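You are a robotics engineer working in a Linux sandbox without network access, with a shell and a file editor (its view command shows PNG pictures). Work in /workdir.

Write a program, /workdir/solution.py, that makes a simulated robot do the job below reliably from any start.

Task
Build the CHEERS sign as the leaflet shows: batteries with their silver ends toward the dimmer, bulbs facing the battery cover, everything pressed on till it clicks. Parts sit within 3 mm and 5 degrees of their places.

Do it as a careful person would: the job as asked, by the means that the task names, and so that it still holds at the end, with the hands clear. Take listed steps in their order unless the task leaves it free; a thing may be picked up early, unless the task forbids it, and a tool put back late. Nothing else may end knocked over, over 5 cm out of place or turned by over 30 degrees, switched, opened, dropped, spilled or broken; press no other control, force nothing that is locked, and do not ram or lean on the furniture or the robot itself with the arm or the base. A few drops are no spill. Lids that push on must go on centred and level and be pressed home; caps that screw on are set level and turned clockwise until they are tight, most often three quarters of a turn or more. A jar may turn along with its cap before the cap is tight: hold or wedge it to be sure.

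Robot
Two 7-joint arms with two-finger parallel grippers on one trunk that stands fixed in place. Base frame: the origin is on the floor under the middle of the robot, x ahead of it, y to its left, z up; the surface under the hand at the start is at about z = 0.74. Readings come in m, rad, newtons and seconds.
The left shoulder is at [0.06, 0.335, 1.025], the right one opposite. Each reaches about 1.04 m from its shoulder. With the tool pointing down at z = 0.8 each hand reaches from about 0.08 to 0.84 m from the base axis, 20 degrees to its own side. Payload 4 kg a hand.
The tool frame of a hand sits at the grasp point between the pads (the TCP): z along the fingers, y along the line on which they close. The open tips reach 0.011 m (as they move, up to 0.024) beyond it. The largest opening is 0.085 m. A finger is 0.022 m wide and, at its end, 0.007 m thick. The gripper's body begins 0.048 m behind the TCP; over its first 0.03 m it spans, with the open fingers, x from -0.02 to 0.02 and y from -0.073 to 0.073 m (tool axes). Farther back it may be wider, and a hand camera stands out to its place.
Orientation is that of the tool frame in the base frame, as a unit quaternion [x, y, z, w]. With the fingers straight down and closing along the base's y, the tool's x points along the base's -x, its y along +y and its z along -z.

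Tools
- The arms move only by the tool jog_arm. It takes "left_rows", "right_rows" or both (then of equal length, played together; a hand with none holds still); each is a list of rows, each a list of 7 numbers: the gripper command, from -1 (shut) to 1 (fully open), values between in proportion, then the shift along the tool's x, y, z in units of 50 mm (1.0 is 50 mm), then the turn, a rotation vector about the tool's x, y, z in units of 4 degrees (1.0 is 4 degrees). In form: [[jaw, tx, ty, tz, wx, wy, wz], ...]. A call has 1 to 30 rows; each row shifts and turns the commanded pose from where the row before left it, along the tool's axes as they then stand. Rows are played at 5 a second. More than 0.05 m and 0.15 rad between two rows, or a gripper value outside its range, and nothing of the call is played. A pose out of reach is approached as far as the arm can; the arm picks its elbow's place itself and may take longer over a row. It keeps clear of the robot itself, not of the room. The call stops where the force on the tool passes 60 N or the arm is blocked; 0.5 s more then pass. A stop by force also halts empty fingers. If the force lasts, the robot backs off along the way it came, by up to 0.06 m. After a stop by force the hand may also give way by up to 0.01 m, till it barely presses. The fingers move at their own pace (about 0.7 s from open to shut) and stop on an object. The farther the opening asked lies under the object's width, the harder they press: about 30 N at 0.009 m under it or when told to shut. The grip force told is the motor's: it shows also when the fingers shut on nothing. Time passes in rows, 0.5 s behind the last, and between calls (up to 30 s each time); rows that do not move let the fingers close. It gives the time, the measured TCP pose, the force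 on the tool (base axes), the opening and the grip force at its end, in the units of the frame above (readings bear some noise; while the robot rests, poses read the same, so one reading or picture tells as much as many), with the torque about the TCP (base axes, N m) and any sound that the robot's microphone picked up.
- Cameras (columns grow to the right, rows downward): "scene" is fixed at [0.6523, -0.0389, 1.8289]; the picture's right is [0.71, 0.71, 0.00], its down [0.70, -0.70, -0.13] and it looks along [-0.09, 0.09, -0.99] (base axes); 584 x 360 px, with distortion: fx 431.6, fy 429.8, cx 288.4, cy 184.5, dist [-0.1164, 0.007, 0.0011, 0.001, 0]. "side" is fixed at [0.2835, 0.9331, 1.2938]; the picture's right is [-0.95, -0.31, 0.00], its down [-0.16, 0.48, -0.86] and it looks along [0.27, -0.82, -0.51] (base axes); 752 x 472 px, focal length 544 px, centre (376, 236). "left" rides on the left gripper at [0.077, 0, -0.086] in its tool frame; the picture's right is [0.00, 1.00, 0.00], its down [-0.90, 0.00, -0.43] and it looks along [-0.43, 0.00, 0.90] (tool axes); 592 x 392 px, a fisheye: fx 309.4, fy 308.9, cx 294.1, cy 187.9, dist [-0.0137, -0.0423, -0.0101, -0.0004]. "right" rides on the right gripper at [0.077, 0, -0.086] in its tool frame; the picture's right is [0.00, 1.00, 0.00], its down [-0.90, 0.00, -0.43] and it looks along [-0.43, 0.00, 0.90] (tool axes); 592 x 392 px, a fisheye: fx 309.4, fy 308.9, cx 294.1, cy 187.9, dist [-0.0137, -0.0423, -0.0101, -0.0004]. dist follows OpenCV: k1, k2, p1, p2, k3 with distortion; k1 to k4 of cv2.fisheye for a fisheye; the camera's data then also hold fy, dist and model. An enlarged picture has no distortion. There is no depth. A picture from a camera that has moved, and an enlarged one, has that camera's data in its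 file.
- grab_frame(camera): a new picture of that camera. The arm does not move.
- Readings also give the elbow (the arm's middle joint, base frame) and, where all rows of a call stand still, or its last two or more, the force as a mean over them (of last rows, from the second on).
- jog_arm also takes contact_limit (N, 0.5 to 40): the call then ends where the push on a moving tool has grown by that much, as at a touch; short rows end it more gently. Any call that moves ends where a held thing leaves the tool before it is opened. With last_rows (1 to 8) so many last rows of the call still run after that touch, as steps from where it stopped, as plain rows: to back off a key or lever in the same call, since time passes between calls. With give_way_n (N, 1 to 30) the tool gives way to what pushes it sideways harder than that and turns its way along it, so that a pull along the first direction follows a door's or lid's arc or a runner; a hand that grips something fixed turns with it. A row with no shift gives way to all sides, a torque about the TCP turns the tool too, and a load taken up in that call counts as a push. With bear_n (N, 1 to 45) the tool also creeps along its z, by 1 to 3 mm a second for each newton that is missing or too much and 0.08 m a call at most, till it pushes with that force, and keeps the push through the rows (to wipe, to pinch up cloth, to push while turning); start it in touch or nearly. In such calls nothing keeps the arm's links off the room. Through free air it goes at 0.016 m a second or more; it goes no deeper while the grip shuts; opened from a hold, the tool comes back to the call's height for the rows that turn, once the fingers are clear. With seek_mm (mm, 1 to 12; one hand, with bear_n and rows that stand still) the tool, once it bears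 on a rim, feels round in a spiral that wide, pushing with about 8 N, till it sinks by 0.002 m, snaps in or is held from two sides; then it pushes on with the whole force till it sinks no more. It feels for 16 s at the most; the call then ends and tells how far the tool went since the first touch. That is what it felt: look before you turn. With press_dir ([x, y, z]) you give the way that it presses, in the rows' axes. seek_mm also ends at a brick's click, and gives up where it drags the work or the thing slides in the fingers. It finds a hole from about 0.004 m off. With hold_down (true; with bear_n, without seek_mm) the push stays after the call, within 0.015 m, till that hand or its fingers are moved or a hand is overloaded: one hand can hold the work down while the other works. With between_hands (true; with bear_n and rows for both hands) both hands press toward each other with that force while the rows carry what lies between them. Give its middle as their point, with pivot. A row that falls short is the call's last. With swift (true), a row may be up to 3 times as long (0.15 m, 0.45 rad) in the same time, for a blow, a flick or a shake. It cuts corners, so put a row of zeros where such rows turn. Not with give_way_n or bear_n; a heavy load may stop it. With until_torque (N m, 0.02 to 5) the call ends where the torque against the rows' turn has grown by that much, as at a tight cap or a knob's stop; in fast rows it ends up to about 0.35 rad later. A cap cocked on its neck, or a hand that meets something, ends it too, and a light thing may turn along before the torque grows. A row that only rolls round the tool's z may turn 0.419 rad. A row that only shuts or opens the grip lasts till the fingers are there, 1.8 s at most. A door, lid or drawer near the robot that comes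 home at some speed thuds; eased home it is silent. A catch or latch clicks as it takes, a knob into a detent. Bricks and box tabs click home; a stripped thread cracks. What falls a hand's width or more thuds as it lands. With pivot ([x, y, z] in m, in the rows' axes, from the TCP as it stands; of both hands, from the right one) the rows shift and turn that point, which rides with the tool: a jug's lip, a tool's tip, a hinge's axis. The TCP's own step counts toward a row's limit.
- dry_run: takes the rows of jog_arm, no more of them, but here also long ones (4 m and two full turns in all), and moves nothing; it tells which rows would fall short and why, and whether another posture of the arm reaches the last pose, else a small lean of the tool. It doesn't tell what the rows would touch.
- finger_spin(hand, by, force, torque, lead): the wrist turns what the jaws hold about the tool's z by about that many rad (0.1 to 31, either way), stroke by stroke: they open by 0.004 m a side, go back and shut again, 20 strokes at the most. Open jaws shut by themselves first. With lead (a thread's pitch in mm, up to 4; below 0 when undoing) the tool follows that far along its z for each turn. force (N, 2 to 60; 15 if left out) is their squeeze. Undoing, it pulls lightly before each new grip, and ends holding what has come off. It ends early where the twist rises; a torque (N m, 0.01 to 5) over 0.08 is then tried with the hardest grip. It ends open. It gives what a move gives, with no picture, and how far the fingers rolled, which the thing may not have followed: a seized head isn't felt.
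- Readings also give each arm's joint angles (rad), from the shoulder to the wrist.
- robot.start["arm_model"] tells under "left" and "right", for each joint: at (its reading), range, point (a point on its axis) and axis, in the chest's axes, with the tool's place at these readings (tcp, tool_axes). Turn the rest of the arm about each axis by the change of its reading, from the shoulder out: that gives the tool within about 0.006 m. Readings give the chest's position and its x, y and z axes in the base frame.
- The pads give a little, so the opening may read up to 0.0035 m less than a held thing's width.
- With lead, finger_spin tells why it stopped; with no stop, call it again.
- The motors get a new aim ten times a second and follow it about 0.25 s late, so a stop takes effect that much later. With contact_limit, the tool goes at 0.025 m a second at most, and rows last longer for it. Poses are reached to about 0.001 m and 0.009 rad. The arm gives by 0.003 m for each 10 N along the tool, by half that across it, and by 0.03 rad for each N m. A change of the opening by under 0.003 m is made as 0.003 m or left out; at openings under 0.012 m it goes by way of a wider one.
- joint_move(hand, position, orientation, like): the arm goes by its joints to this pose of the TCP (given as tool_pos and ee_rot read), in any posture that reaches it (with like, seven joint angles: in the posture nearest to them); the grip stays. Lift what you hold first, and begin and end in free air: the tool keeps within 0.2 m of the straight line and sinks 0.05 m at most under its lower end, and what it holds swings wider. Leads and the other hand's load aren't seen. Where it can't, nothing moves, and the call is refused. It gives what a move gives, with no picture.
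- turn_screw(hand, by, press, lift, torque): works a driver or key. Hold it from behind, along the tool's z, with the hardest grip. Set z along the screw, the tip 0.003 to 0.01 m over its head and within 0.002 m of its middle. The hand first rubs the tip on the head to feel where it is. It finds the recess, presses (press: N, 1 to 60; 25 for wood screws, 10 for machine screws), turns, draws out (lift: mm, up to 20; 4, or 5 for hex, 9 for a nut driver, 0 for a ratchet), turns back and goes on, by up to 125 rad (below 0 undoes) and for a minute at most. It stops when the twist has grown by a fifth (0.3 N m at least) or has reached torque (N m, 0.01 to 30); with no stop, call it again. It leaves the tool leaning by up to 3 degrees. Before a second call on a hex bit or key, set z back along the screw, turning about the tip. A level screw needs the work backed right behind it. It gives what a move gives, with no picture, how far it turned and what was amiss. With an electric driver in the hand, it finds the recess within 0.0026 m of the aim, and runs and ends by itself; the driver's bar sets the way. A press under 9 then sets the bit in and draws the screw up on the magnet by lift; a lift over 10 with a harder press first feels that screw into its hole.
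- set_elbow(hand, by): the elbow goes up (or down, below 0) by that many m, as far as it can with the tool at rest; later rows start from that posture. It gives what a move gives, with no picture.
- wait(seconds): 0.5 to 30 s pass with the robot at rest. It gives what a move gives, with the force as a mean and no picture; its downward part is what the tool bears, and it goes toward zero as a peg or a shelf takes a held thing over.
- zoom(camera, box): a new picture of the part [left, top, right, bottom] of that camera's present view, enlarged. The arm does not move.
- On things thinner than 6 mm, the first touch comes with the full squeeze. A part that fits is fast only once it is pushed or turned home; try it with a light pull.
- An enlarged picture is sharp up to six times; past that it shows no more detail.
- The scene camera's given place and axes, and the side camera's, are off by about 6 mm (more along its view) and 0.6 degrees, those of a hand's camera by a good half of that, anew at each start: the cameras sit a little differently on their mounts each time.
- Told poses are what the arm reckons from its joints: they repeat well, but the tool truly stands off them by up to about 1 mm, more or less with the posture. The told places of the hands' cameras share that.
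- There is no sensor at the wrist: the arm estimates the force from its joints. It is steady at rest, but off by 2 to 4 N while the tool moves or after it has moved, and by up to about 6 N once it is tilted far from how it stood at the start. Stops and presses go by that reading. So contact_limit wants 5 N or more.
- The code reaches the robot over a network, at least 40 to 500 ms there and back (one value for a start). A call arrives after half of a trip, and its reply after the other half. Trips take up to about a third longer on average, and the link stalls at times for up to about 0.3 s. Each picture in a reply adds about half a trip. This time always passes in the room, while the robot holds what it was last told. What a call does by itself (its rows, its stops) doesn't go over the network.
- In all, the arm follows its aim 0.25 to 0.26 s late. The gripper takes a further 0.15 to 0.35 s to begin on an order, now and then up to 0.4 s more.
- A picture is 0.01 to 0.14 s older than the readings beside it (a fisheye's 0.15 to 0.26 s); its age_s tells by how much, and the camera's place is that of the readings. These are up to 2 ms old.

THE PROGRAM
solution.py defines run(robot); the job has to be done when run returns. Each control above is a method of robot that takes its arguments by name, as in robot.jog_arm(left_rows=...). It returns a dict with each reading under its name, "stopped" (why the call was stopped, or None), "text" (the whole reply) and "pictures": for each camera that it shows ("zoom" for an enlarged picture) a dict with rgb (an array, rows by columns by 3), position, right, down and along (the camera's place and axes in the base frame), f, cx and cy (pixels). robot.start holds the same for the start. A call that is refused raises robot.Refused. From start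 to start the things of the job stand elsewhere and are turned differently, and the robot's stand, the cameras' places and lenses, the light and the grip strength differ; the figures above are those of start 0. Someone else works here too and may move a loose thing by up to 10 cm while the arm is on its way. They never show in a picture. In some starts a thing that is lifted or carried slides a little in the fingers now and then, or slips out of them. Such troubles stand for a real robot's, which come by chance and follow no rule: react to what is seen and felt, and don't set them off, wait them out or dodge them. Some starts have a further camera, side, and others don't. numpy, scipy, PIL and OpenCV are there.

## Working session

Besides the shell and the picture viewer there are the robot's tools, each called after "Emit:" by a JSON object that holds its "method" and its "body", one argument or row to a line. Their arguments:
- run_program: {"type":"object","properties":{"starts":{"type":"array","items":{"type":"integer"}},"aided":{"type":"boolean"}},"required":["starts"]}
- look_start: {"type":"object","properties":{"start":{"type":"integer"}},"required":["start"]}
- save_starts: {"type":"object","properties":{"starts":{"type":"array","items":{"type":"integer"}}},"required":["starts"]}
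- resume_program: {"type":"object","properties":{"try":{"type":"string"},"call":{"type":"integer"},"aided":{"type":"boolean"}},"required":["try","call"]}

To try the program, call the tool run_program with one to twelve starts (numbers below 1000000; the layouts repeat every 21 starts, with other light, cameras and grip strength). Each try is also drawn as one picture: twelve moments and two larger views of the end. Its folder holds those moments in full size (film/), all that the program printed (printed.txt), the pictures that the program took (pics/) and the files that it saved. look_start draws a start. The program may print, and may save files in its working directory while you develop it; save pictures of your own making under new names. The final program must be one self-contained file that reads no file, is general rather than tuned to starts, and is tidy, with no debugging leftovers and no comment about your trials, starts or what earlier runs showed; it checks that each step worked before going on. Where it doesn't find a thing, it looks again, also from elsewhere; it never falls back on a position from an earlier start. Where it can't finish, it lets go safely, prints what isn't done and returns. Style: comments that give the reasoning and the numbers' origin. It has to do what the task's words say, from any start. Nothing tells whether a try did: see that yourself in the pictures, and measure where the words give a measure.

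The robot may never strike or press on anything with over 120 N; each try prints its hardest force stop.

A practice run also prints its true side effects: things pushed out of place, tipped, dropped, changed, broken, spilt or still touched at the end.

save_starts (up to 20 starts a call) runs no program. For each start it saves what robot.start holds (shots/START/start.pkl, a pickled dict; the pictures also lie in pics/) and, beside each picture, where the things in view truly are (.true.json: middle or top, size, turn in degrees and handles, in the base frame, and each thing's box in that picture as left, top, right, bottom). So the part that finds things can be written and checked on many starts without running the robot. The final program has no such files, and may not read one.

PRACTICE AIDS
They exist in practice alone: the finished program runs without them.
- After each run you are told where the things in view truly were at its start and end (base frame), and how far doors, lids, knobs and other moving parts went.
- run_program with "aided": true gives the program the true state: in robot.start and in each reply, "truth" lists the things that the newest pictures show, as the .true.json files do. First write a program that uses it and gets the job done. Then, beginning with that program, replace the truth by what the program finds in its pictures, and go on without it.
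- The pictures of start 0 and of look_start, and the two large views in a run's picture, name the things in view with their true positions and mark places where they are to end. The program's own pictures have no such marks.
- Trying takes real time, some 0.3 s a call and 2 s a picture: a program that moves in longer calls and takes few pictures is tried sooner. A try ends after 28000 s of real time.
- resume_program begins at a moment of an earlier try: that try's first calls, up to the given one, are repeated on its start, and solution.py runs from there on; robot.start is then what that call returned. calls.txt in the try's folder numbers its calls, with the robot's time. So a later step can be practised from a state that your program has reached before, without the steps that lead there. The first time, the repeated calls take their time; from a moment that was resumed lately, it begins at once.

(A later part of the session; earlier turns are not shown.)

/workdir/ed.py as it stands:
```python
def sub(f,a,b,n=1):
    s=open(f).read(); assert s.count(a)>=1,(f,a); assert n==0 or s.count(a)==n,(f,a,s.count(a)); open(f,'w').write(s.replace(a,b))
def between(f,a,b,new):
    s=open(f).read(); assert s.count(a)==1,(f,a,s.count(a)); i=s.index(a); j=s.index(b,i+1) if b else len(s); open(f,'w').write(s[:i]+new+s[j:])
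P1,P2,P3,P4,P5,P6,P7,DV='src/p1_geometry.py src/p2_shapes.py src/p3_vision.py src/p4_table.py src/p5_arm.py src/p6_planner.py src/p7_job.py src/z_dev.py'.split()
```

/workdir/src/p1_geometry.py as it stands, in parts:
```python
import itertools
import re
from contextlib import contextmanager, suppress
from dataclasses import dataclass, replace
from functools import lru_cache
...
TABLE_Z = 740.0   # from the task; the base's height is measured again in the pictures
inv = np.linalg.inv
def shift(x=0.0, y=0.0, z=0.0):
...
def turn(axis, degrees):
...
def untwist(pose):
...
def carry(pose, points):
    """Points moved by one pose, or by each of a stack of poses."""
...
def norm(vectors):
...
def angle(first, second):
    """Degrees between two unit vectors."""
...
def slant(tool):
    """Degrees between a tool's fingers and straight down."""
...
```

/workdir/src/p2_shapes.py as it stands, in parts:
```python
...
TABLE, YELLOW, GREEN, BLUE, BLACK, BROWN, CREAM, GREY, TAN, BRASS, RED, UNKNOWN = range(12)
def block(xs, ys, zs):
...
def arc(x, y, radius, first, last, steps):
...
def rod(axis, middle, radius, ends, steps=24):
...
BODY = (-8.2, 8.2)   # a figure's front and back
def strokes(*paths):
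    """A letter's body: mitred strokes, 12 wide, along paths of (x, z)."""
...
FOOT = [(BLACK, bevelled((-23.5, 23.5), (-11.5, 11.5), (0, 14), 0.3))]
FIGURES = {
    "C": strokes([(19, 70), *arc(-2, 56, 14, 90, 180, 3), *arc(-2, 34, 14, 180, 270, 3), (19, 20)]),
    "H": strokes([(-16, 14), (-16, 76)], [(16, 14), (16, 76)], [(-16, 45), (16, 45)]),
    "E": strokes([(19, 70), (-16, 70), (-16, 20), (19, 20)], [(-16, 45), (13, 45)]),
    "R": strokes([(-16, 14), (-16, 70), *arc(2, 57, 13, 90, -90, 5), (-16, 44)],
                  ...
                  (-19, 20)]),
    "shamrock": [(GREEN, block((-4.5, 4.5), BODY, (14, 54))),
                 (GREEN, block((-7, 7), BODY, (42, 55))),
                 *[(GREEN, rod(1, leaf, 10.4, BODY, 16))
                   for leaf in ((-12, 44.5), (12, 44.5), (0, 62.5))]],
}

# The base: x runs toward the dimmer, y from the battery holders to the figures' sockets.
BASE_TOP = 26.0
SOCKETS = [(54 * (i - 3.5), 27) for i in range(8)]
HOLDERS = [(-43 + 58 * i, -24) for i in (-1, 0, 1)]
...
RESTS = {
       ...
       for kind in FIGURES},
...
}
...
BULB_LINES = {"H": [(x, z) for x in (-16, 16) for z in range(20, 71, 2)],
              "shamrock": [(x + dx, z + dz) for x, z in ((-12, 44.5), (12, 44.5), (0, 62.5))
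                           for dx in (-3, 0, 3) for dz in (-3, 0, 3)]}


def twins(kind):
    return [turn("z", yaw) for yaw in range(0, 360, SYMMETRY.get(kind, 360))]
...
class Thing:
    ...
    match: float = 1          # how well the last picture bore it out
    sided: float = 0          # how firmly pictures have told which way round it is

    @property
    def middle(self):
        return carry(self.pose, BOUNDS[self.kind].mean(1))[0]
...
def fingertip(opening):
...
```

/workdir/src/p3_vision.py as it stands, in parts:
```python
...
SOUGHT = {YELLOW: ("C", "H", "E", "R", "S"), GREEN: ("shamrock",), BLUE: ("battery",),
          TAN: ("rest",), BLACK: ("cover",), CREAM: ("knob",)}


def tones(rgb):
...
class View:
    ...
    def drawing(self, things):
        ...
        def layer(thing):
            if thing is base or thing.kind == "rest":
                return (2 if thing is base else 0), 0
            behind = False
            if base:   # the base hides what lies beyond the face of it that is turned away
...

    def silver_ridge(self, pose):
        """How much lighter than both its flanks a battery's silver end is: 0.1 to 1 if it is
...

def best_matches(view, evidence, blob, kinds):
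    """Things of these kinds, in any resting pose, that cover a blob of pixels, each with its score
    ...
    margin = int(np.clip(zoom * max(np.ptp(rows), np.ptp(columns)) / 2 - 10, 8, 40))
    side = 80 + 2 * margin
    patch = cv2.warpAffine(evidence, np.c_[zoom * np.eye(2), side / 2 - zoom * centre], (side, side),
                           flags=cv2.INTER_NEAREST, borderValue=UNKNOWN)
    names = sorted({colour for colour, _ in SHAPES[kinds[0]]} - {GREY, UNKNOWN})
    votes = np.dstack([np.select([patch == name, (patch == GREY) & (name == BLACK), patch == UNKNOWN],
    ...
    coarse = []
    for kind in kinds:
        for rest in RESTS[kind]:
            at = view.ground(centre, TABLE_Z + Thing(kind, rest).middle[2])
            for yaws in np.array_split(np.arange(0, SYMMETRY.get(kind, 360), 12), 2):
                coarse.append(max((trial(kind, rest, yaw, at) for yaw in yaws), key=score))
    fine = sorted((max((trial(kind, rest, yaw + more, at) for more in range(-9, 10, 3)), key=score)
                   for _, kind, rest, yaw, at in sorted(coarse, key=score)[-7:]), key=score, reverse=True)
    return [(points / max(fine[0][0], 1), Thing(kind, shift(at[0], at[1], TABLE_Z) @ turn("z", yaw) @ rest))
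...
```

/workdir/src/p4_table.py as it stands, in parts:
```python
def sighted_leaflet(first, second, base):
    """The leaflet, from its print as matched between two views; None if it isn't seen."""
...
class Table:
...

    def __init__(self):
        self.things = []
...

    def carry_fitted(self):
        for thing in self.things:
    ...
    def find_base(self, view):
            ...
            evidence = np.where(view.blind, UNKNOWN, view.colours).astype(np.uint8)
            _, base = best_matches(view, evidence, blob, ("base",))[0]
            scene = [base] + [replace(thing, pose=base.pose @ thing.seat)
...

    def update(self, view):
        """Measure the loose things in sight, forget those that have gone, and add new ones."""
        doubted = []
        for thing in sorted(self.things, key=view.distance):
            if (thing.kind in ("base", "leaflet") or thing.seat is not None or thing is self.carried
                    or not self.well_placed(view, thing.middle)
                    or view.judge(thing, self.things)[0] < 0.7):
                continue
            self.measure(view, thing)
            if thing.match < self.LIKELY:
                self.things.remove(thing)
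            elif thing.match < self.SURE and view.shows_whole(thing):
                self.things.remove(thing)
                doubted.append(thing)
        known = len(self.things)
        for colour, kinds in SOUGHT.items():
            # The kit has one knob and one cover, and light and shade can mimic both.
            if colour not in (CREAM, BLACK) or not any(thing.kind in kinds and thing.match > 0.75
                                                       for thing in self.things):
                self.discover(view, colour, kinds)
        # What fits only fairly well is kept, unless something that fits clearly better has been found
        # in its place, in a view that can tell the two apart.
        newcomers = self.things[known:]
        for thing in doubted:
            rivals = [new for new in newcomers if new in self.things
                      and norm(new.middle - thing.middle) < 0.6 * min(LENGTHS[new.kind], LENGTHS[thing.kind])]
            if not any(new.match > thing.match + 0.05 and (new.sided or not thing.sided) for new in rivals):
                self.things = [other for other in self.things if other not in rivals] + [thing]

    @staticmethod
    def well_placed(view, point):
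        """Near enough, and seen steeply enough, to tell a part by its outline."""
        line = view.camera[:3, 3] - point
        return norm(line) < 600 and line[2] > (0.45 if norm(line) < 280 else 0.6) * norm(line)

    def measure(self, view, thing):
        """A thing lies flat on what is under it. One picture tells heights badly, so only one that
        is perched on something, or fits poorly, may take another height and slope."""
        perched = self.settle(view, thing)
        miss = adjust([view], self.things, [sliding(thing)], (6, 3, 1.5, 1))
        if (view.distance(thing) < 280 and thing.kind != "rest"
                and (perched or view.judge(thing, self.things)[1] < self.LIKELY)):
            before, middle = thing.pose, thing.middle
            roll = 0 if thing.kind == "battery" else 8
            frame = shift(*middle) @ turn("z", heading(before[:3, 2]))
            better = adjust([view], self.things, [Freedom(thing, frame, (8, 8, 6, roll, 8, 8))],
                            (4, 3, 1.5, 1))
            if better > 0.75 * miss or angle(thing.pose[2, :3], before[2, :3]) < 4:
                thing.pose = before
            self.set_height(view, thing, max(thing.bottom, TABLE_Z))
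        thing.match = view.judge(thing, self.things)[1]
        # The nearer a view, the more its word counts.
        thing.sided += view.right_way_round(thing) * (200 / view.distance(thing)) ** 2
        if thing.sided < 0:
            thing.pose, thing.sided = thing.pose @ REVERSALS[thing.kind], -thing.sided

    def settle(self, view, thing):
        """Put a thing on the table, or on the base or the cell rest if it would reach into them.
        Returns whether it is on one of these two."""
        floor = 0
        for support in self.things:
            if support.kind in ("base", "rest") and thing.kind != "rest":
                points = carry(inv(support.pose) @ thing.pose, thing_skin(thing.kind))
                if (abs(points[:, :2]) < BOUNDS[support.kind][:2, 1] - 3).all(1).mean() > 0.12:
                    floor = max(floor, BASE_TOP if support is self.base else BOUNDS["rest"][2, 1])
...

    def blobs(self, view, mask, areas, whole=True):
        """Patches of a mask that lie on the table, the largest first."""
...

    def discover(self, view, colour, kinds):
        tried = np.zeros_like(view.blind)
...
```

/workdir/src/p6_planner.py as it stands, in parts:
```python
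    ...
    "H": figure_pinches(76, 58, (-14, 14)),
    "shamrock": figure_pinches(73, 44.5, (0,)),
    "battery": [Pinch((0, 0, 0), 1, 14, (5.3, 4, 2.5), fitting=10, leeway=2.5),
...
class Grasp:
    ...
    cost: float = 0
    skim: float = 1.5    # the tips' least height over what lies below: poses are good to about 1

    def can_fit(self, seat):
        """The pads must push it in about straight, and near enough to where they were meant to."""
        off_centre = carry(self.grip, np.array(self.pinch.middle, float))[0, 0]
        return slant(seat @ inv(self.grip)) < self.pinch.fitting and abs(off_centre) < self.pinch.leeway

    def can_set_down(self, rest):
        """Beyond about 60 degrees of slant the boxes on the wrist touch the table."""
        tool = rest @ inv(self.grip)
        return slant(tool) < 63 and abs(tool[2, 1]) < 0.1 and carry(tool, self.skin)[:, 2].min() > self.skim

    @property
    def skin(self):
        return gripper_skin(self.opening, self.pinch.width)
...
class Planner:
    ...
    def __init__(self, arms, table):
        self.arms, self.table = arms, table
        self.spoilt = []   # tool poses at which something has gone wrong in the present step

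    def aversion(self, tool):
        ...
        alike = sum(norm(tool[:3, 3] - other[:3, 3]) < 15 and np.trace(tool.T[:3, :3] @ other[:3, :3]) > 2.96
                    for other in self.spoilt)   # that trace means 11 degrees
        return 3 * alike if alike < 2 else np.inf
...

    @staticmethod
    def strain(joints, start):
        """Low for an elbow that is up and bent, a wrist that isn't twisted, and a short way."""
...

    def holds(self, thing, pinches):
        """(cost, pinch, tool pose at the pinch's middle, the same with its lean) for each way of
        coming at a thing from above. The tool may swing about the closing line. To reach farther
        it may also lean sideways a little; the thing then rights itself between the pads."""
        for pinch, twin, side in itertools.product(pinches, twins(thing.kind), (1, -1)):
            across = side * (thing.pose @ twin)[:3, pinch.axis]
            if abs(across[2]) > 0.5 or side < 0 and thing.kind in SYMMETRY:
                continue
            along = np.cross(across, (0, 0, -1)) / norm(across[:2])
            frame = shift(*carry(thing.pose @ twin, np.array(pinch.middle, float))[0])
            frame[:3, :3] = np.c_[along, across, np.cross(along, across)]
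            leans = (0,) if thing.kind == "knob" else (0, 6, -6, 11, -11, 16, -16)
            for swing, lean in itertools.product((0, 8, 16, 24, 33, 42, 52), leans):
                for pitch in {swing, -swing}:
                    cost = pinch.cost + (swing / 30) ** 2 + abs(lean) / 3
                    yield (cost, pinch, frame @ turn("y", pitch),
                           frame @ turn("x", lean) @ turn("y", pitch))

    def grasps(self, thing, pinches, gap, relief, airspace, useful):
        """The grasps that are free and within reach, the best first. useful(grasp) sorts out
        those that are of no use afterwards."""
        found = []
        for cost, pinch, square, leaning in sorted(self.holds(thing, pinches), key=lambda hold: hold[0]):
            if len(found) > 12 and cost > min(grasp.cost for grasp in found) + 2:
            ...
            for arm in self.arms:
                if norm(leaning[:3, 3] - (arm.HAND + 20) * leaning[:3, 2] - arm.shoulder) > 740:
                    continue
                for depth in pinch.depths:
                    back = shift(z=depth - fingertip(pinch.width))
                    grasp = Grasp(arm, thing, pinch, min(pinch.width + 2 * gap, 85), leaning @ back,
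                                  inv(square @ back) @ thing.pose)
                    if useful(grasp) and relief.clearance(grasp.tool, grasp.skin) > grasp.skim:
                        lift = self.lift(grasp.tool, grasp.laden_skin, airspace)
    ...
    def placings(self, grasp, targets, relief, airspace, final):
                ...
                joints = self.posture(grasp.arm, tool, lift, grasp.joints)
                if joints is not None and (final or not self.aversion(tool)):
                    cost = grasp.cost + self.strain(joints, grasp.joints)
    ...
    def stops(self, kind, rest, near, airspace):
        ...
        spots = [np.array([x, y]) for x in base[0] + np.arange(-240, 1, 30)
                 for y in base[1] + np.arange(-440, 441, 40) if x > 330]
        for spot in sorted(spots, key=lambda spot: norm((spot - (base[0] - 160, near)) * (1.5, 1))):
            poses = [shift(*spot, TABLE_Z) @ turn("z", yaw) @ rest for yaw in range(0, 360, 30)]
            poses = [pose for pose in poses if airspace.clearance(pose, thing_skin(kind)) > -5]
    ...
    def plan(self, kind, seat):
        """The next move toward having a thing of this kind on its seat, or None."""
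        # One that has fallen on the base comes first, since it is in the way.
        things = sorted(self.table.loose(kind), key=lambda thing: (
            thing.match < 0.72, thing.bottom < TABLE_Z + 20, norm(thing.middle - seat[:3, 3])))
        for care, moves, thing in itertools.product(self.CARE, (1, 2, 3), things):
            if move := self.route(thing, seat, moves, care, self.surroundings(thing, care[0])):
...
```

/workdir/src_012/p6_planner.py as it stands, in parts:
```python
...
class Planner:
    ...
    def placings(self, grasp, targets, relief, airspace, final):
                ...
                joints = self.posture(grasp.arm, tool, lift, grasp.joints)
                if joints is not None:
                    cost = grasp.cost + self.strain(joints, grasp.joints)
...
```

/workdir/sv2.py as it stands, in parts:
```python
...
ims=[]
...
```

```bash
cd /workdir && export OMP_NUM_THREADS=1; grep -n " H " runs/016_start10/log.txt | head -5 | cut -c1-150;  python sv2.py 016_start10:11 016_start10:13 016_start10:14 016_start10:15
```

```text
12:[ 143.2]    v14  + new H [464.  165.6 750.6] yaw -110.3 up [ 0.    1.   -0.03] 1.00 0.92
33:[ 237.4]    v21  - lost H [463.4 166.5 750.6] yaw -110.1 up [ 0.    1.   -0.03]
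138:[ 682.2]    v50  + new H [467.  165.5 750.6] yaw -108.2 up [ 0.    1.   -0.03] 1.00 0.94
175:[ 897.5] TAKE right H [467.9 165.1 750.6] yaw -108.1 up [ 0.    1.   -0.03] pinch 1 slant 0 lean 0 open 61
177:[ 927.0]  PUT H [456.2 149.4 750.6] yaw -90.0 up [ 0.    1.   -0.03]
```

View /workdir/v/a.png

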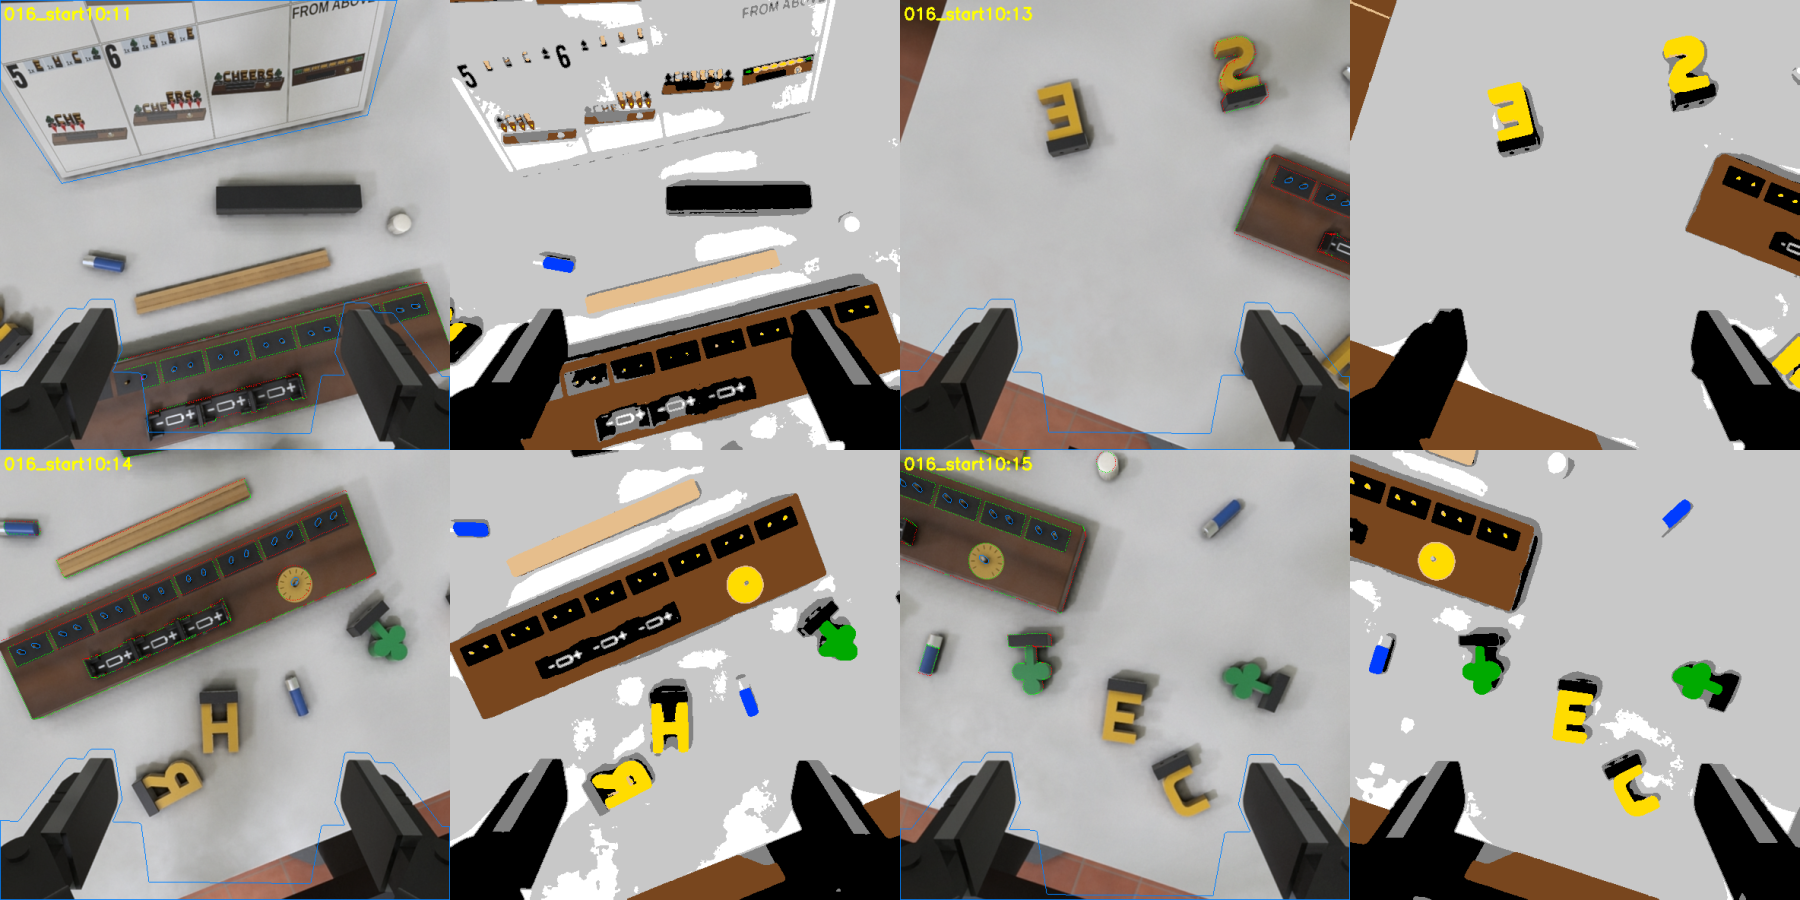

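```bash
cd /workdir && export OMP_NUM_THREADS=1; grep -h " - lost" runs/01[36]_*/log.txt | wc -l; for r in runs/016_*; do echo $r; grep -h " - lost" $r/log.txt | cut -c1-100; done; python sv2.py 016_start10:21 016_start9:38 016_start9:39 016_start6:29; python lg.py 016_start6 330 400 all | cut -c1-170 | head -20;  python lg.py 016_start7 240 290 all | cut -c1-170 | head -20; python lg.py 016_start9 425 450 all | cut -c1-170 | head
```

```text
24
runs/016_start10
[ 237.4]    v21  - lost H [463.4 166.5 750.6] yaw -110.1 up [ 0.    1.   -0.03]
runs/016_start11
[ 120.1]    v14  - lost rest [664.3 250.7 743. ] yaw 90.0 up [0. 0. 1.]
[ 270.4]    v27  - lost battery [402.  290.5 747. ] yaw -0.0 up [-1.  0.  0.]
[1097.4]    v78  - lost E [573.  228.2 804.6] yaw -77.8 up [0.01 0.02 1.  ]
[1334.3]    v124  - lost rest [666.7 251.3 743. ] yaw 90.1 up [0. 0. 1.]
runs/016_start6
[ 231.1]    v21  - lost knob [ 703.9 -157.8  748.6] yaw 13.9 up [0. 0. 1.]
[ 360.8]    v30  - lost cover [734.4 151.4 751.5] yaw 66.0 up [0. 0. 1.]
runs/016_start7
[ 281.5]    v26  - lost battery [ 477.2 -107.   747. ] yaw 13.8 up [-1.  0.  0.]
runs/016_start8
[ 308.5]    v27  - lost battery [402.4 213.4 747. ] yaw 179.8 up [-1.  0.  0.]
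runs/016_start9
[ 127.3]    v14  - lost rest [665.4 250.9 743. ] yaw 89.9 up [0. 0. 1.]
== runs/016_start6
[ 341.5] v29 * moved rest [663.7 149.8 743. ] yaw 89.2 std [-2.9 -2.2 0. ]
[ 352.2] ~ jog_arm {'contact_limit': 6} stopped in row 8 (left hand): touch
[ 354.3] ~ jog_arm {'contact_limit': 6} stopped in row 6 (left hand): touch
[ 354.3] lower h 15.7 True err [ 1.4 -0. ] [-0. -0.6 0.1]
[ 354.3] !! Setback: the fingers met something on their way to the cover
[ 355.7] TAKE left cover [743.1 150.8 751.5] yaw 67.5 std pinch 0 slant 8 lean 0 open 45
[ 360.8] v30 - lost cover [734.4 151.4 751.5] yaw 66.0 std
[ 360.8] !! Setback: the cover is not where it was
[ 360.8] SEARCH cover count(0)
[ 368.5] v31 * moved S [746.4 336. 750.6] yaw 121.5 down [-3.4 0.2 0. ]
[ 368.5] v31 + new cover [756.2 80.1 751.5] yaw 64.2 std 1.00 1.00
[ 368.5] TAKE left cover [756.2 80.1 751.5] yaw 64.2 std pinch 0 slant 10 lean 6 open 45
[ 389.8] lower h 0.3 True err [-0.1 0.3] [-0. -0.1 -0.2]
[ 394.3] FIT cover
[ 399.7] v33 grip [-0.4 0.1 19.7] d [-0.1 0.1 -0. ] [ 0. -1.8 -0.1] 0.73 0.99 w 32.0
== runs/016_start7
[ 243.3] confirmed battery after 1
[ 243.3] truth battery [0.581, 0.143, 0.777] -90.0 10 mine [581.4 143. 777. ]
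[ 243.3] TAKE right battery [ 478.8 -107.2 747. ] yaw 13.3  pinch 0 slant 0 lean 0 open 28
[ 254.3] v25 + new shamrock [ 388.5 -130.6 750.7] yaw -56.6 down 1.00 0.94
[ 264.7] lower h 0.1 False err [-0.1 -0.3] [0.2 0. 0.1]
[ 267.8] !! Setback: the fingers did not close on the battery as they should
[ 269.2] TAKE right battery [ 477.2 -107. 747. ] yaw 13.8  pinch 0 slant 0 lean 0 open 28
[ 281.5] v26 - lost battery [ 477.2 -107. 747. ] yaw 13.8 
[ 281.5] !! Setback: the battery is not where it was
[ 281.5] SEARCH battery count(0)
== runs/016_start9
[ 427.4] v39 base False [ 0. 0. 0. 0. 0. -0.] 0.24 0.44
[ 435.6] !! Setback: the base did not look as expected, and has been located anew
[ 435.6] TAKE right shamrock [671.7 -18.9 750.7] yaw -26.1 down pinch 1 slant 52 lean 0 open 61
[ 446.6] v41 base True [ 0. 0. 0. 0. 0. -0.] 0.14 0.25
[ 446.6] !! Setback: the shamrock lies otherwise than was thought
[ 446.6] TAKE right shamrock [671.9 -19.4 750.7] yaw -26.3 down pinch 1 slant 33 lean 0 open 61
```

View /workdir/v/a.png

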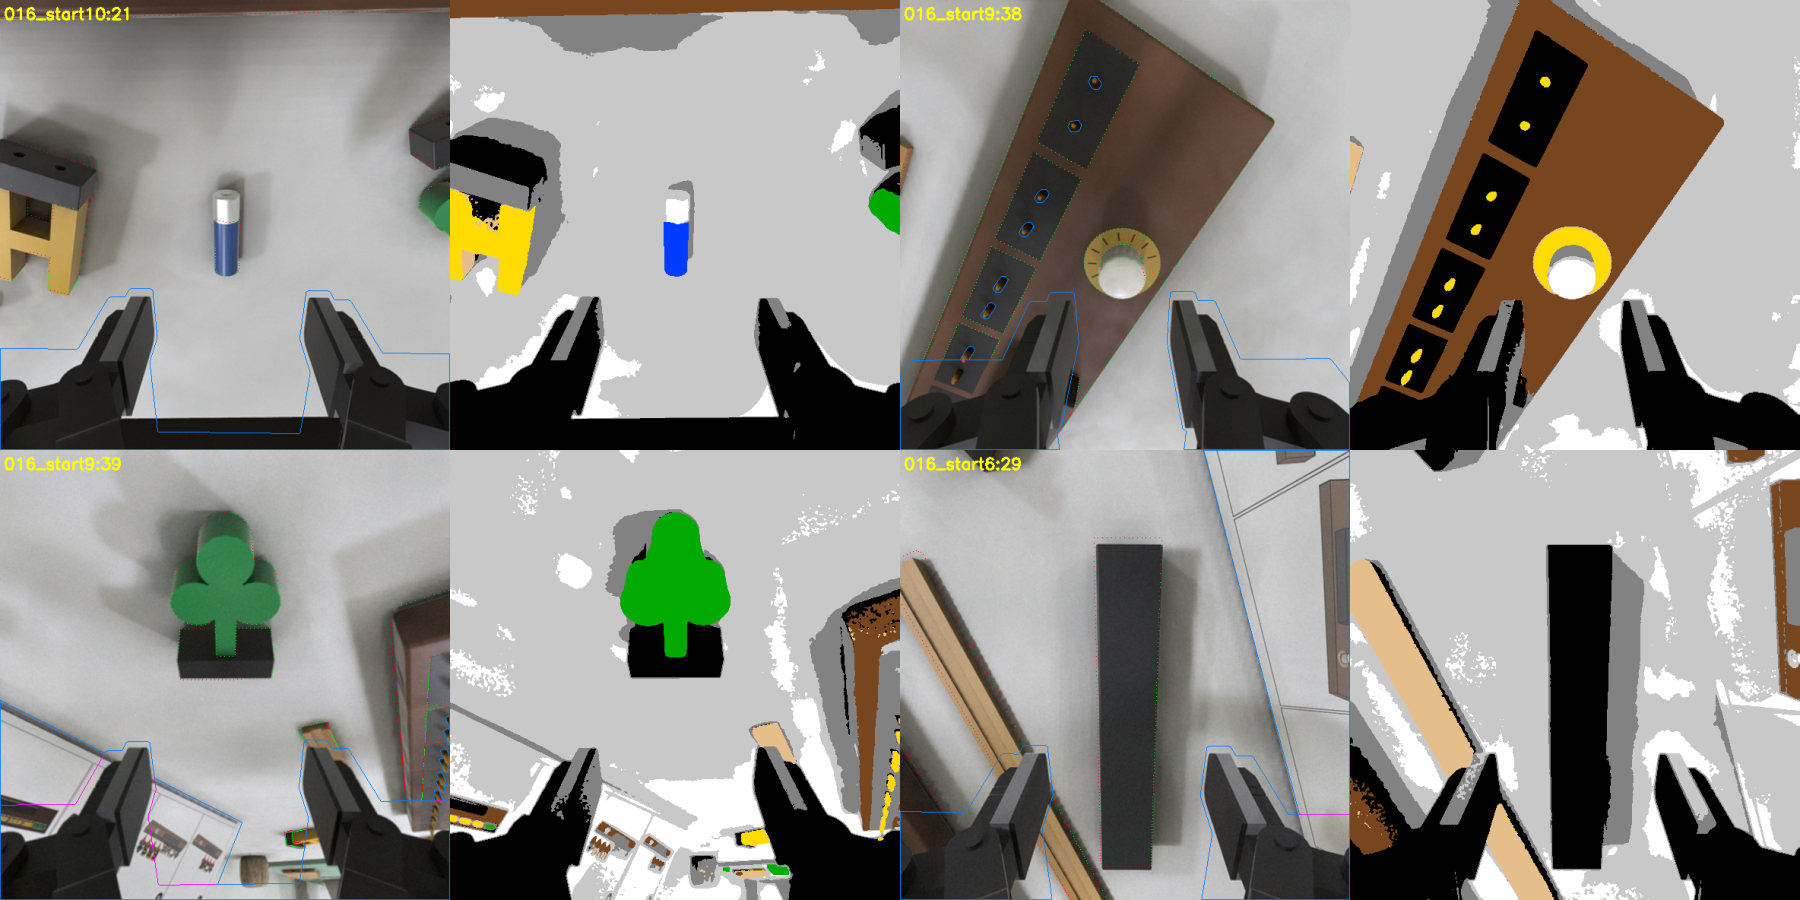

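```bash
cd /workdir && cp -r src src_016 && python - <<'E'
from ed import *
# ---- shapes
sub(P2,'strokes([(19, 70), *arc(-2, 56, 14, 90, 180, 3), *arc(-2, 34, 14, 180, 270, 3), (19, 20)])','strokes([(20, 70), *arc(-3, 57, 13, 90, 180, 3), *arc(-3, 33, 13, 180, 270, 3), (20, 20)])')
sub(P2,'strokes([(19, 70), (-16, 70), (-16, 20), (19, 20)], [(-16, 45), (13, 45)])','strokes([(20, 70), (-15, 70), (-15, 20), (20, 20)], [(-15, 45), (14, 45)])')
between(P2,'    "shamrock": [(GREEN','}\n\n# The base','''    "shamrock": [(GREEN, block((-4.5, 4.5), BODY, (14, 54))),
                 (GREEN, block((-7, 7), BODY, (42, 55))),
                 *[(GREEN, rod(1, leaf, 10.5, BODY, 16)) for leaf in LEAVES]],
''')
sub(P2,'FIGURES = {\n','LEAVES = ((-12, 44), (12, 44), (0, 62))\nFIGURES = {\n')
sub(P2,'for x, z in ((-12, 44.5), (12, 44.5), (0, 62.5))\n                           for dx','for x, z in LEAVES for dx')
sub(P2,'''    sided: float = 0          # how firmly pictures have told which way round it is
''','''    sided: float = 0          # how firmly pictures have told which way round it is
    examined: bool = False    # as it lies now, it has been measured from several sides
    askew: bool = False       # and was found to lean on something, or to lie on top of it
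''')
sub(P2,'''def twins(kind):''','''def attitudes(kind):
    """Turns that bring any side of a thing to the top, 22.5 degrees apart."""
    round_ = kind in ("battery", "knob")
    return [turn("y", tilt) @ turn("z", roll) for tilt in np.linspace(0, 180, 9) for roll in np.linspace(
        0, 360, 1 if round_ else 1 + int(15 * np.sin(np.radians(tilt))), endpoint=False)]


def twins(kind):''')
sub(P6,'figure_pinches(73, 44.5, (0,))','figure_pinches(72.5, 44, (0,))')

# ---- vision
sub(P3,'''          TAN: ("rest",), BLACK: ("cover",), CREAM: ("knob",)}
''','''          TAN: ("rest",), BLACK: ("cover",), CREAM: ("knob",)}
COLOURS = {kind: colour for colour, kinds in SOUGHT.items() for kind in kinds}
''')
sub(P3,'''            if thing is base or thing.kind == "rest":
                return (2 if thing is base else 0), 0
''','''            if thing.kind == "rest":
                return 0, 0
            if thing is base or thing.kind == "cover" and thing.seat is not None:
                return 2, thing is not base
''')
sub(P3,'''    def silver_ridge(self, pose):''','''    def presence(self, thing, things):
        """The share of a thing's main colour that is there, whatever its outline."""
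        colours, owners = self.drawing(things)
        mine = (owners == things.index(thing)) & (colours == COLOURS[thing.kind])
        return LOOKALIKES[colours, self.colours][mine].sum() / max(mine.sum(), 1)

    def silver_ridge(self, pose):''')
between(P3,'def best_matches(','    side = 80 + 2','''def best_matches(view, evidence, blob, rests, count=7):
    """Things that cover a blob of pixels, each with its score relative to the first and best.
    evidence names each pixel's colour, or UNKNOWN; rests gives the kinds and poses to be tried."""
    rows, columns = np.nonzero(blob)
    centre, first = np.array([columns.mean(), rows.mean()]), next(iter(rests))
    spot = view.ground(centre, TABLE_Z + min(Thing(first, rest).middle[2] for rest in rests[first]))
    size = view.focal * LENGTHS[first] / norm(spot - view.camera[:3, 3])
    zoom = 40 / size   # the thing is drawn some 40 pixels long, on a square of 80
    margin = int(np.clip(zoom * max(np.ptp(rows), np.ptp(columns)) / 2 - 10, 8, 40))
''')
sub(P3,'SHAPES[kinds[0]]} - {GREY','SHAPES[first]} - {GREY')
sub(P3,'''    for kind in kinds:
        for rest in RESTS[kind]:
            at = view.ground(centre, TABLE_Z + Thing(kind, rest).middle[2])
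            for yaws in np.array_split(np.arange(0, SYMMETRY.get(kind, 360), 12), 2):
''','''    for kind, poses in rests.items():
        for rest in poses:
            at = view.ground(centre, TABLE_Z + Thing(kind, rest).middle[2])
            period = SYMMETRY.get(kind, 360) if abs(rest[2, 2]) > 0.99 else 360
            for yaws in np.array_split(np.arange(0, period, 12), 2):
''')
sub(P3,'sorted(coarse, key=score)[-7:]), key=score, reverse=True)','sorted(coarse, key=score)[-count:]), key=score, reverse=True)')

# ---- table
between(P4,'    def __init__(self):','    def carry_fitted','''    def __init__(self, kinds):
        self.wanted = Counter(kinds)   # the parts that are still to be fitted
        self.things = []
        self.base = None
        self.carried = None   # the thing that is in a hand
        self.last_seen = {}   # for each kind, where one went missing
        self.puzzles = []     # colour and place of each blob that nothing explains well

    def loose(self, kind=None):
        return [thing for thing in self.things if thing.kind in PINCHES and thing.seat is None
                and kind in (None, thing.kind)]

    def lacking(self):
        """The kinds of which fewer are known than are still wanted."""
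        return self.wanted - Counter(thing.kind for thing in self.loose() if thing.match > self.LIKELY)

    def forget(self, thing):
        self.things.remove(thing)
        self.last_seen[thing.kind] = thing.middle

    def fix(self, thing, seat):
        """From now on a part rides with the base. The batteries vanish under their cover."""
        thing.seat, thing.match = seat, 1
        self.wanted[thing.kind] -= 1
        if thing.kind == "cover":
            self.things = [other for other in self.things if other.kind != "battery"]
        self.carry_fitted()

''')
sub(P4,'best_matches(view, evidence, blob, ("base",))[0]','best_matches(view, evidence, blob, {"base": RESTS["base"]})[0]')
between(P4,'    def update(self, view):','    @staticmethod\n    def well_placed','''    def update(self, view):
        """Measure the loose things in sight, forget those that have gone, and add new ones."""
        doubted = []
        for thing in sorted(self.things, key=view.distance):
            if (thing.kind not in COLOURS or thing.seat is not None or thing is self.carried
                    or not self.well_placed(view, thing.middle) or view.judge(thing, self.things)[0] < 0.7):
                continue
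            pose, match = thing.pose, thing.match
            self.measure(view, thing)
            if thing.match < self.LIKELY:
                thing.pose = pose
                if view.presence(thing, self.things) < 0.3:
                    self.forget(thing)
                    continue
            if not view.shows_whole(thing):
                thing.match = max(thing.match, match)
            elif thing.match < self.SURE:
                self.things.remove(thing)
                doubted.append(thing)
        known, counts = len(self.things), self.wanted + Counter(["rest"])
        for colour, kinds in SOUGHT.items():
            kinds = [kind for kind in kinds if counts[kind]]
            # Light and shade can mimic the knob and the cover, so they are sought only while in doubt.
            if kinds and not (colour in (CREAM, BLACK) and any(it.match > 0.75 for it in self.loose(*kinds))):
                self.discover(view, colour, kinds)
        # What fits poorly is kept, as something is there, unless a thing that fits clearly better has
        # been found in its place, in a view that can tell the two apart.
        newcomers = self.things[known:]
        for thing in doubted:
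            rivals = [new for new in newcomers if new in self.things
                      and norm(new.middle - thing.middle) < 0.6 * min(LENGTHS[new.kind], LENGTHS[thing.kind])]
            firm = thing.sided and thing.match > self.LIKELY
            if not any(new.match > thing.match + 0.05 and (new.sided or not firm) for new in rivals):
                self.things = [other for other in self.things if other not in rivals] + [thing]
        # A doubtful thing that is one more than the kit has is a mistake.
        for thing in sorted(self.things, key=lambda thing: -thing.match):
            if thing.kind in COLOURS and thing.seat is None:
                counts[thing.kind] -= 1
                if counts[thing.kind] < 0 and thing.match < 0.72 and thing is not self.carried:
                    self.things.remove(thing)

''')
between(P4,'    def measure(self, view, thing):','    def blobs(self','''    def measure(self, view, thing):
        """One picture tells heights and slopes badly, so a thing is taken to lie flat on what is
        under it, till several views show otherwise."""
        on_base = not thing.askew and self.settle(view, thing)
        adjust([view], self.things, [sliding(thing)], (6, 3, 1.5, 1))
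        thing.match = min(view.judge(thing, self.things)[1], 0.7 if on_base else 1)   # little is flat there
        # The nearer a view, the more its word counts.
        thing.sided += view.right_way_round(thing) * (200 / view.distance(thing)) ** 2
        if thing.sided < 0:
            thing.pose, thing.sided = thing.pose @ REVERSALS[thing.kind], -thing.sided

    def support(self, thing):
        """The height of what a thing is over: the table, the cell rest or the base."""
        for height, kind in ((BASE_TOP, "base"), (BOUNDS["rest"][2, 1], "rest")):
            for other in self.things:
                if other.kind == kind and thing.kind != "rest":
                    points = carry(inv(other.pose) @ thing.pose, thing_skin(thing.kind))
                    if (abs(points[:, :2]) < BOUNDS[kind][:2, 1] - 3).all(1).mean() > 0.12:
                        return height
        return 0

    def settle(self, view, thing):
        """Move a thing onto its support along the line of sight, so that it keeps its place in the
        picture. Returns whether that is the base."""
        line, floor = view.camera[:3, 3] - thing.middle, self.support(thing)
        thing.pose = shift(*line * (TABLE_Z + floor - thing.bottom) / line[2]) @ thing.pose
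        return floor == BASE_TOP

''')
between(P4,'    def discover(self, view, colour, kinds):',None,'''    def evidence(self, view, colour):
        """The picture's colours, with UNKNOWN wherever the known things account for them. Only the
        base and the rest are so dull that black or cream on them means anything."""
        drawn, owners = view.drawing(self.things)
        beneath = [i for i, thing in enumerate(self.things)
                   if thing.kind in ("base", "rest") or colour not in (BLACK, CREAM)]
        covered = (np.isin(owners, beneath) & ~grown(np.isin(drawn, (colour, BRASS, UNKNOWN)), 3)
                   & ~LOOKALIKES[drawn, view.colours] | (drawn == BROWN) & (view.colours == BLACK))
        return np.where(grown(owners != 255, 2) & ~covered, UNKNOWN, view.colours).astype(np.uint8)

    def discover(self, view, colour, kinds):
        tried = np.zeros_like(view.blind)
        for _ in range(12):
            evidence = self.evidence(view, colour)
            blobs = self.blobs(view, (evidence == colour) & ~tried, self.AREAS[colour])
            if not blobs:
                return
            best, best_merit = None, 0
            for score, thing in best_matches(view, evidence, blobs[0], {kind: RESTS[kind] for kind in kinds})[:5]:
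                if score > best_merit:
                    self.things.append(thing)
                    self.measure(view, thing)
                    in_sight = view.judge(thing, self.things)[0]
                    self.things.remove(thing)
                    if in_sight > 0.6 and thing.match > self.LIKELY and score * thing.match > best_merit:
                        best, best_merit = thing, score * thing.match
            if best:
                self.things.append(best)
            else:
                tried |= blobs[0]
            if not best or best.match < self.SURE:
                self.puzzles.append((colour, view.ground(centroid(blobs[0]), TABLE_Z + BASE_TOP)))

    def reconstruct(self, views, kind, place):
        """Make out a thing in any pose at all, from views of a place from different sides."""
        colour = COLOURS[kind]
        doubted = [thing for thing in self.loose() if COLOURS[thing.kind] == colour
                   and thing.match < self.SURE and norm(thing.middle - place) < 50]
        self.things = [thing for thing in self.things if thing not in doubted]
        sightings = []
        for view in views:
            evidence = self.evidence(view, colour)
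            blobs = self.blobs(view, evidence == colour, np.multiply(self.AREAS[colour], (0.4, 2)), whole=False)
            blobs = [blob for blob in blobs if norm(view.ground(centroid(blob), place[2]) - place) < 70]
            if blobs:
                sightings.append((view, evidence, blobs[0]))
        candidates = list(doubted)
        if len(sightings) > 1:
            middle = crossing([(view.camera[:3, 3], view.ray(centroid(blob))) for view, _, blob in sightings])
            level = shift(z=np.clip(middle[2] - TABLE_Z, 7, 100)) 
            poses = {kind: [level @ pose @ shift(*-BOUNDS[kind].mean(1)) for pose in attitudes(kind)]}
            for sighting in sorted(sightings, key=lambda sighting: -sighting[2].sum())[:2]:
                candidates += [thing for _, thing in best_matches(*sighting, poses, 16)[:8]]
        for thing in candidates:
            scene = self.things + [thing]
            adjust(views, scene, [Freedom(thing, shift(*thing.middle), (8, 8, 8, 15, 15, 15))], (9, 6, 4, 2, 1.5))
            shares, matches = np.transpose([view.judge(thing, scene) for view in views])
            thing.match = shares @ matches / max(shares.sum(), 1.2)
        best = max(candidates, key=lambda thing: thing.match, default=None)
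        if best and best.match > self.LIKELY:
            self.things.append(best)
            self.lay_flat(best)
            best.examined = True

    def lay_flat(self, thing):
        """Within 5 degrees and 3 mm of lying flat, a thing does lie flat."""
        thing.askew = True
        for rest, twin in itertools.product(RESTS[thing.kind], twins(thing.kind)):
            up = (thing.pose @ twin)[2, :3]
            if angle(up, rest[2, :3]) < 5 and thing.bottom < TABLE_Z + 3:
                yaw = untwist(thing.pose @ twin @ inv(rest))[5]
                thing.pose, thing.askew = shift(*thing.middle[:2], TABLE_Z) @ turn("z", yaw) @ rest, False
                return


''')
sub(P4,'def sighted_leaflet(','''def centroid(blob):
    return np.argwhere(blob).mean(0)[::-1]


def crossing(rays):
    """The point that is nearest to some rays, each given by its origin and its direction."""
    across = [np.eye(3) - np.outer(along, along) / (along @ along) for _, along in rays]
    return np.linalg.lstsq(sum(across), sum(part @ origin for part, (origin, _) in zip(across, rays)))[0]


def sighted_leaflet(''')
sub(P4,'100)) \n','100))\n')
sub(P1,'import re\n','import re\nfrom collections import Counter\n')

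# ---- planner
sub(P6,'''    skim: float = 1.5    # the tips' least height over what lies below: poses are good to about 1
''','''    skim: float = 1.5    # the tips' least height over what lies below: poses are good to about 1
    trusted: bool = True   # the grip is known well enough for fitting
''')
between(P6,'    def can_fit(self','    @property\n    def skin','''    def can_fit(self, seat):
        """The pads must push it in about straight, and near enough to where they were meant to."""
        tool, off_centre = seat @ inv(self.grip), carry(self.grip, np.array(self.pinch.middle, float))[0, 0]
        return (self.trusted and slant(tool) < self.pinch.fitting and abs(tool[2, 1]) < 0.12
                and abs(off_centre) < self.pinch.leeway)

    def can_set_down(self, rest):
        """Beyond about 60 degrees of slant the boxes on the wrist touch the table."""
        tool = rest @ inv(self.grip)
        return slant(tool) < 63 and abs(tool[2, 1]) < 0.3 and carry(tool, self.skin)[:, 2].min() > self.skim

''')
between(P6,'    def holds(self','    def grasps(self, thing','''    def holds(self, thing, pinches):
        """(cost, pinch, tool pose at the pinch's middle, the thing's pose once it is held) for each way
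        of coming at a thing from above. The tool may swing about the closing line, and lean sideways
        a little to reach farther. A thin thing then rights itself; a wide one jams as it lay."""
        for pinch, twin, side in itertools.product(pinches, twins(thing.kind), (1, -1)):
            across = side * (thing.pose @ twin)[:3, pinch.axis]
            if abs(across[2]) > 0.7 or side < 0 and thing.kind in SYMMETRY:
                continue
            along = np.cross(across, (0, 0, -1)) / norm(across[:2])
            frame = shift(*carry(thing.pose @ twin, np.array(pinch.middle, float))[0])
            frame[:3, :3] = np.c_[along, across, np.cross(along, across)]
            leans = (0,) if thing.kind == "knob" else (0, 6, -6, 11, -11, 16, -16)
            for swing, lean in itertools.product((0, 8, 16, 24, 33, 42, 52), leans):
                leaning = frame @ turn("x", lean)
                held = leaning @ inv(frame) @ thing.pose if pinch.width < 20 else thing.pose
                cost = pinch.cost + (swing / 30) ** 2 + abs(lean) / 3 + 3 * abs(across[2])
                for pitch in {swing, -swing}:
                    yield cost, pinch, leaning @ turn("y", pitch), held

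''')
sub(P6,'for cost, pinch, square, leaning in sorted','for cost, pinch, middle, held in sorted')
sub(P6,'if norm(leaning[:3, 3] - (arm.HAND + 20) * leaning[:3, 2] - arm.shoulder) > 740:','if norm(middle[:3, 3] - (arm.HAND + 20) * middle[:3, 2] - arm.shoulder) > 740:')
sub(P6,'''                    back = shift(z=depth - fingertip(pinch.width))
                    grasp = Grasp(arm, thing, pinch, min(pinch.width + 2 * gap, 85), leaning @ back,
                                  inv(square @ back) @ thing.pose)
''','''                    tool = middle @ shift(z=depth - fingertip(pinch.width))
                    grasp = Grasp(arm, thing, pinch, min(pinch.width + 2 * gap, 85), tool, inv(tool) @ held,
                                  trusted=not thing.askew)
''')
sub(P6,'''        self.spoilt = []   # tool poses at which something has gone wrong in the present step
''','''        # Where something has gone wrong in the present step: grasps, and spots to put a thing down.
        self.spoilt_tools, self.spoilt_spots = [], []
''')
sub(P6,'for other in self.spoilt)','for other in self.spoilt_tools)')
sub(P6,'if joints is not None and (final or not self.aversion(tool)):','if joints is not None:')
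sub(P6,'''for y in base[1] + np.arange(-440, 441, 40) if x > 330]
''','''for y in base[1] + np.arange(-440, 441, 40) if x > 330]
        spots = [spot for spot in spots if all(norm(spot - other) > 80 for other in self.spoilt_spots[-3:])]
''')
sub(P6,'''        things = sorted(self.table.loose(kind), key=lambda thing: (
            thing.match < 0.72, thing.bottom < TABLE_Z + 20, norm(thing.middle - seat[:3, 3])))
''','''        things = sorted((thing for thing in self.table.loose(kind) if thing.match > Table.LIKELY),
                        key=lambda thing: (thing.match < 0.72, norm(thing.middle - seat[:3, 3])))
''')
sub(P6,'''        # One that has fallen on the base comes first, since it is in the way.
''','')
E
grep -n "def plan" -A18 src/p6_planner.py
```

```text
350:    def plan(self, kind, seat):
351-        """The next move toward having a thing of this kind on its seat, or None."""
352-        things = sorted((thing for thing in self.table.loose(kind) if thing.match > Table.LIKELY),
353-                        key=lambda thing: (thing.match < 0.72, norm(thing.middle - seat[:3, 3])))
354-        for care, moves, thing in itertools.product(self.CARE, (1, 2, 3), things):
355-            if move := self.route(thing, seat, moves, care, self.surroundings(thing, care[0])):
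356-                return move
357-        # It is hemmed in: a neighbour has to go.
358-        for care, thing, other in itertools.product(self.CARE, things, self.table.loose()):
359-            if other is not thing and norm(other.middle - thing.middle) < 110:
360-                if move := self.route(other, None, 1, care, self.surroundings(other, care[0])):
361-                    return move
362-        return None
363-
364-
```

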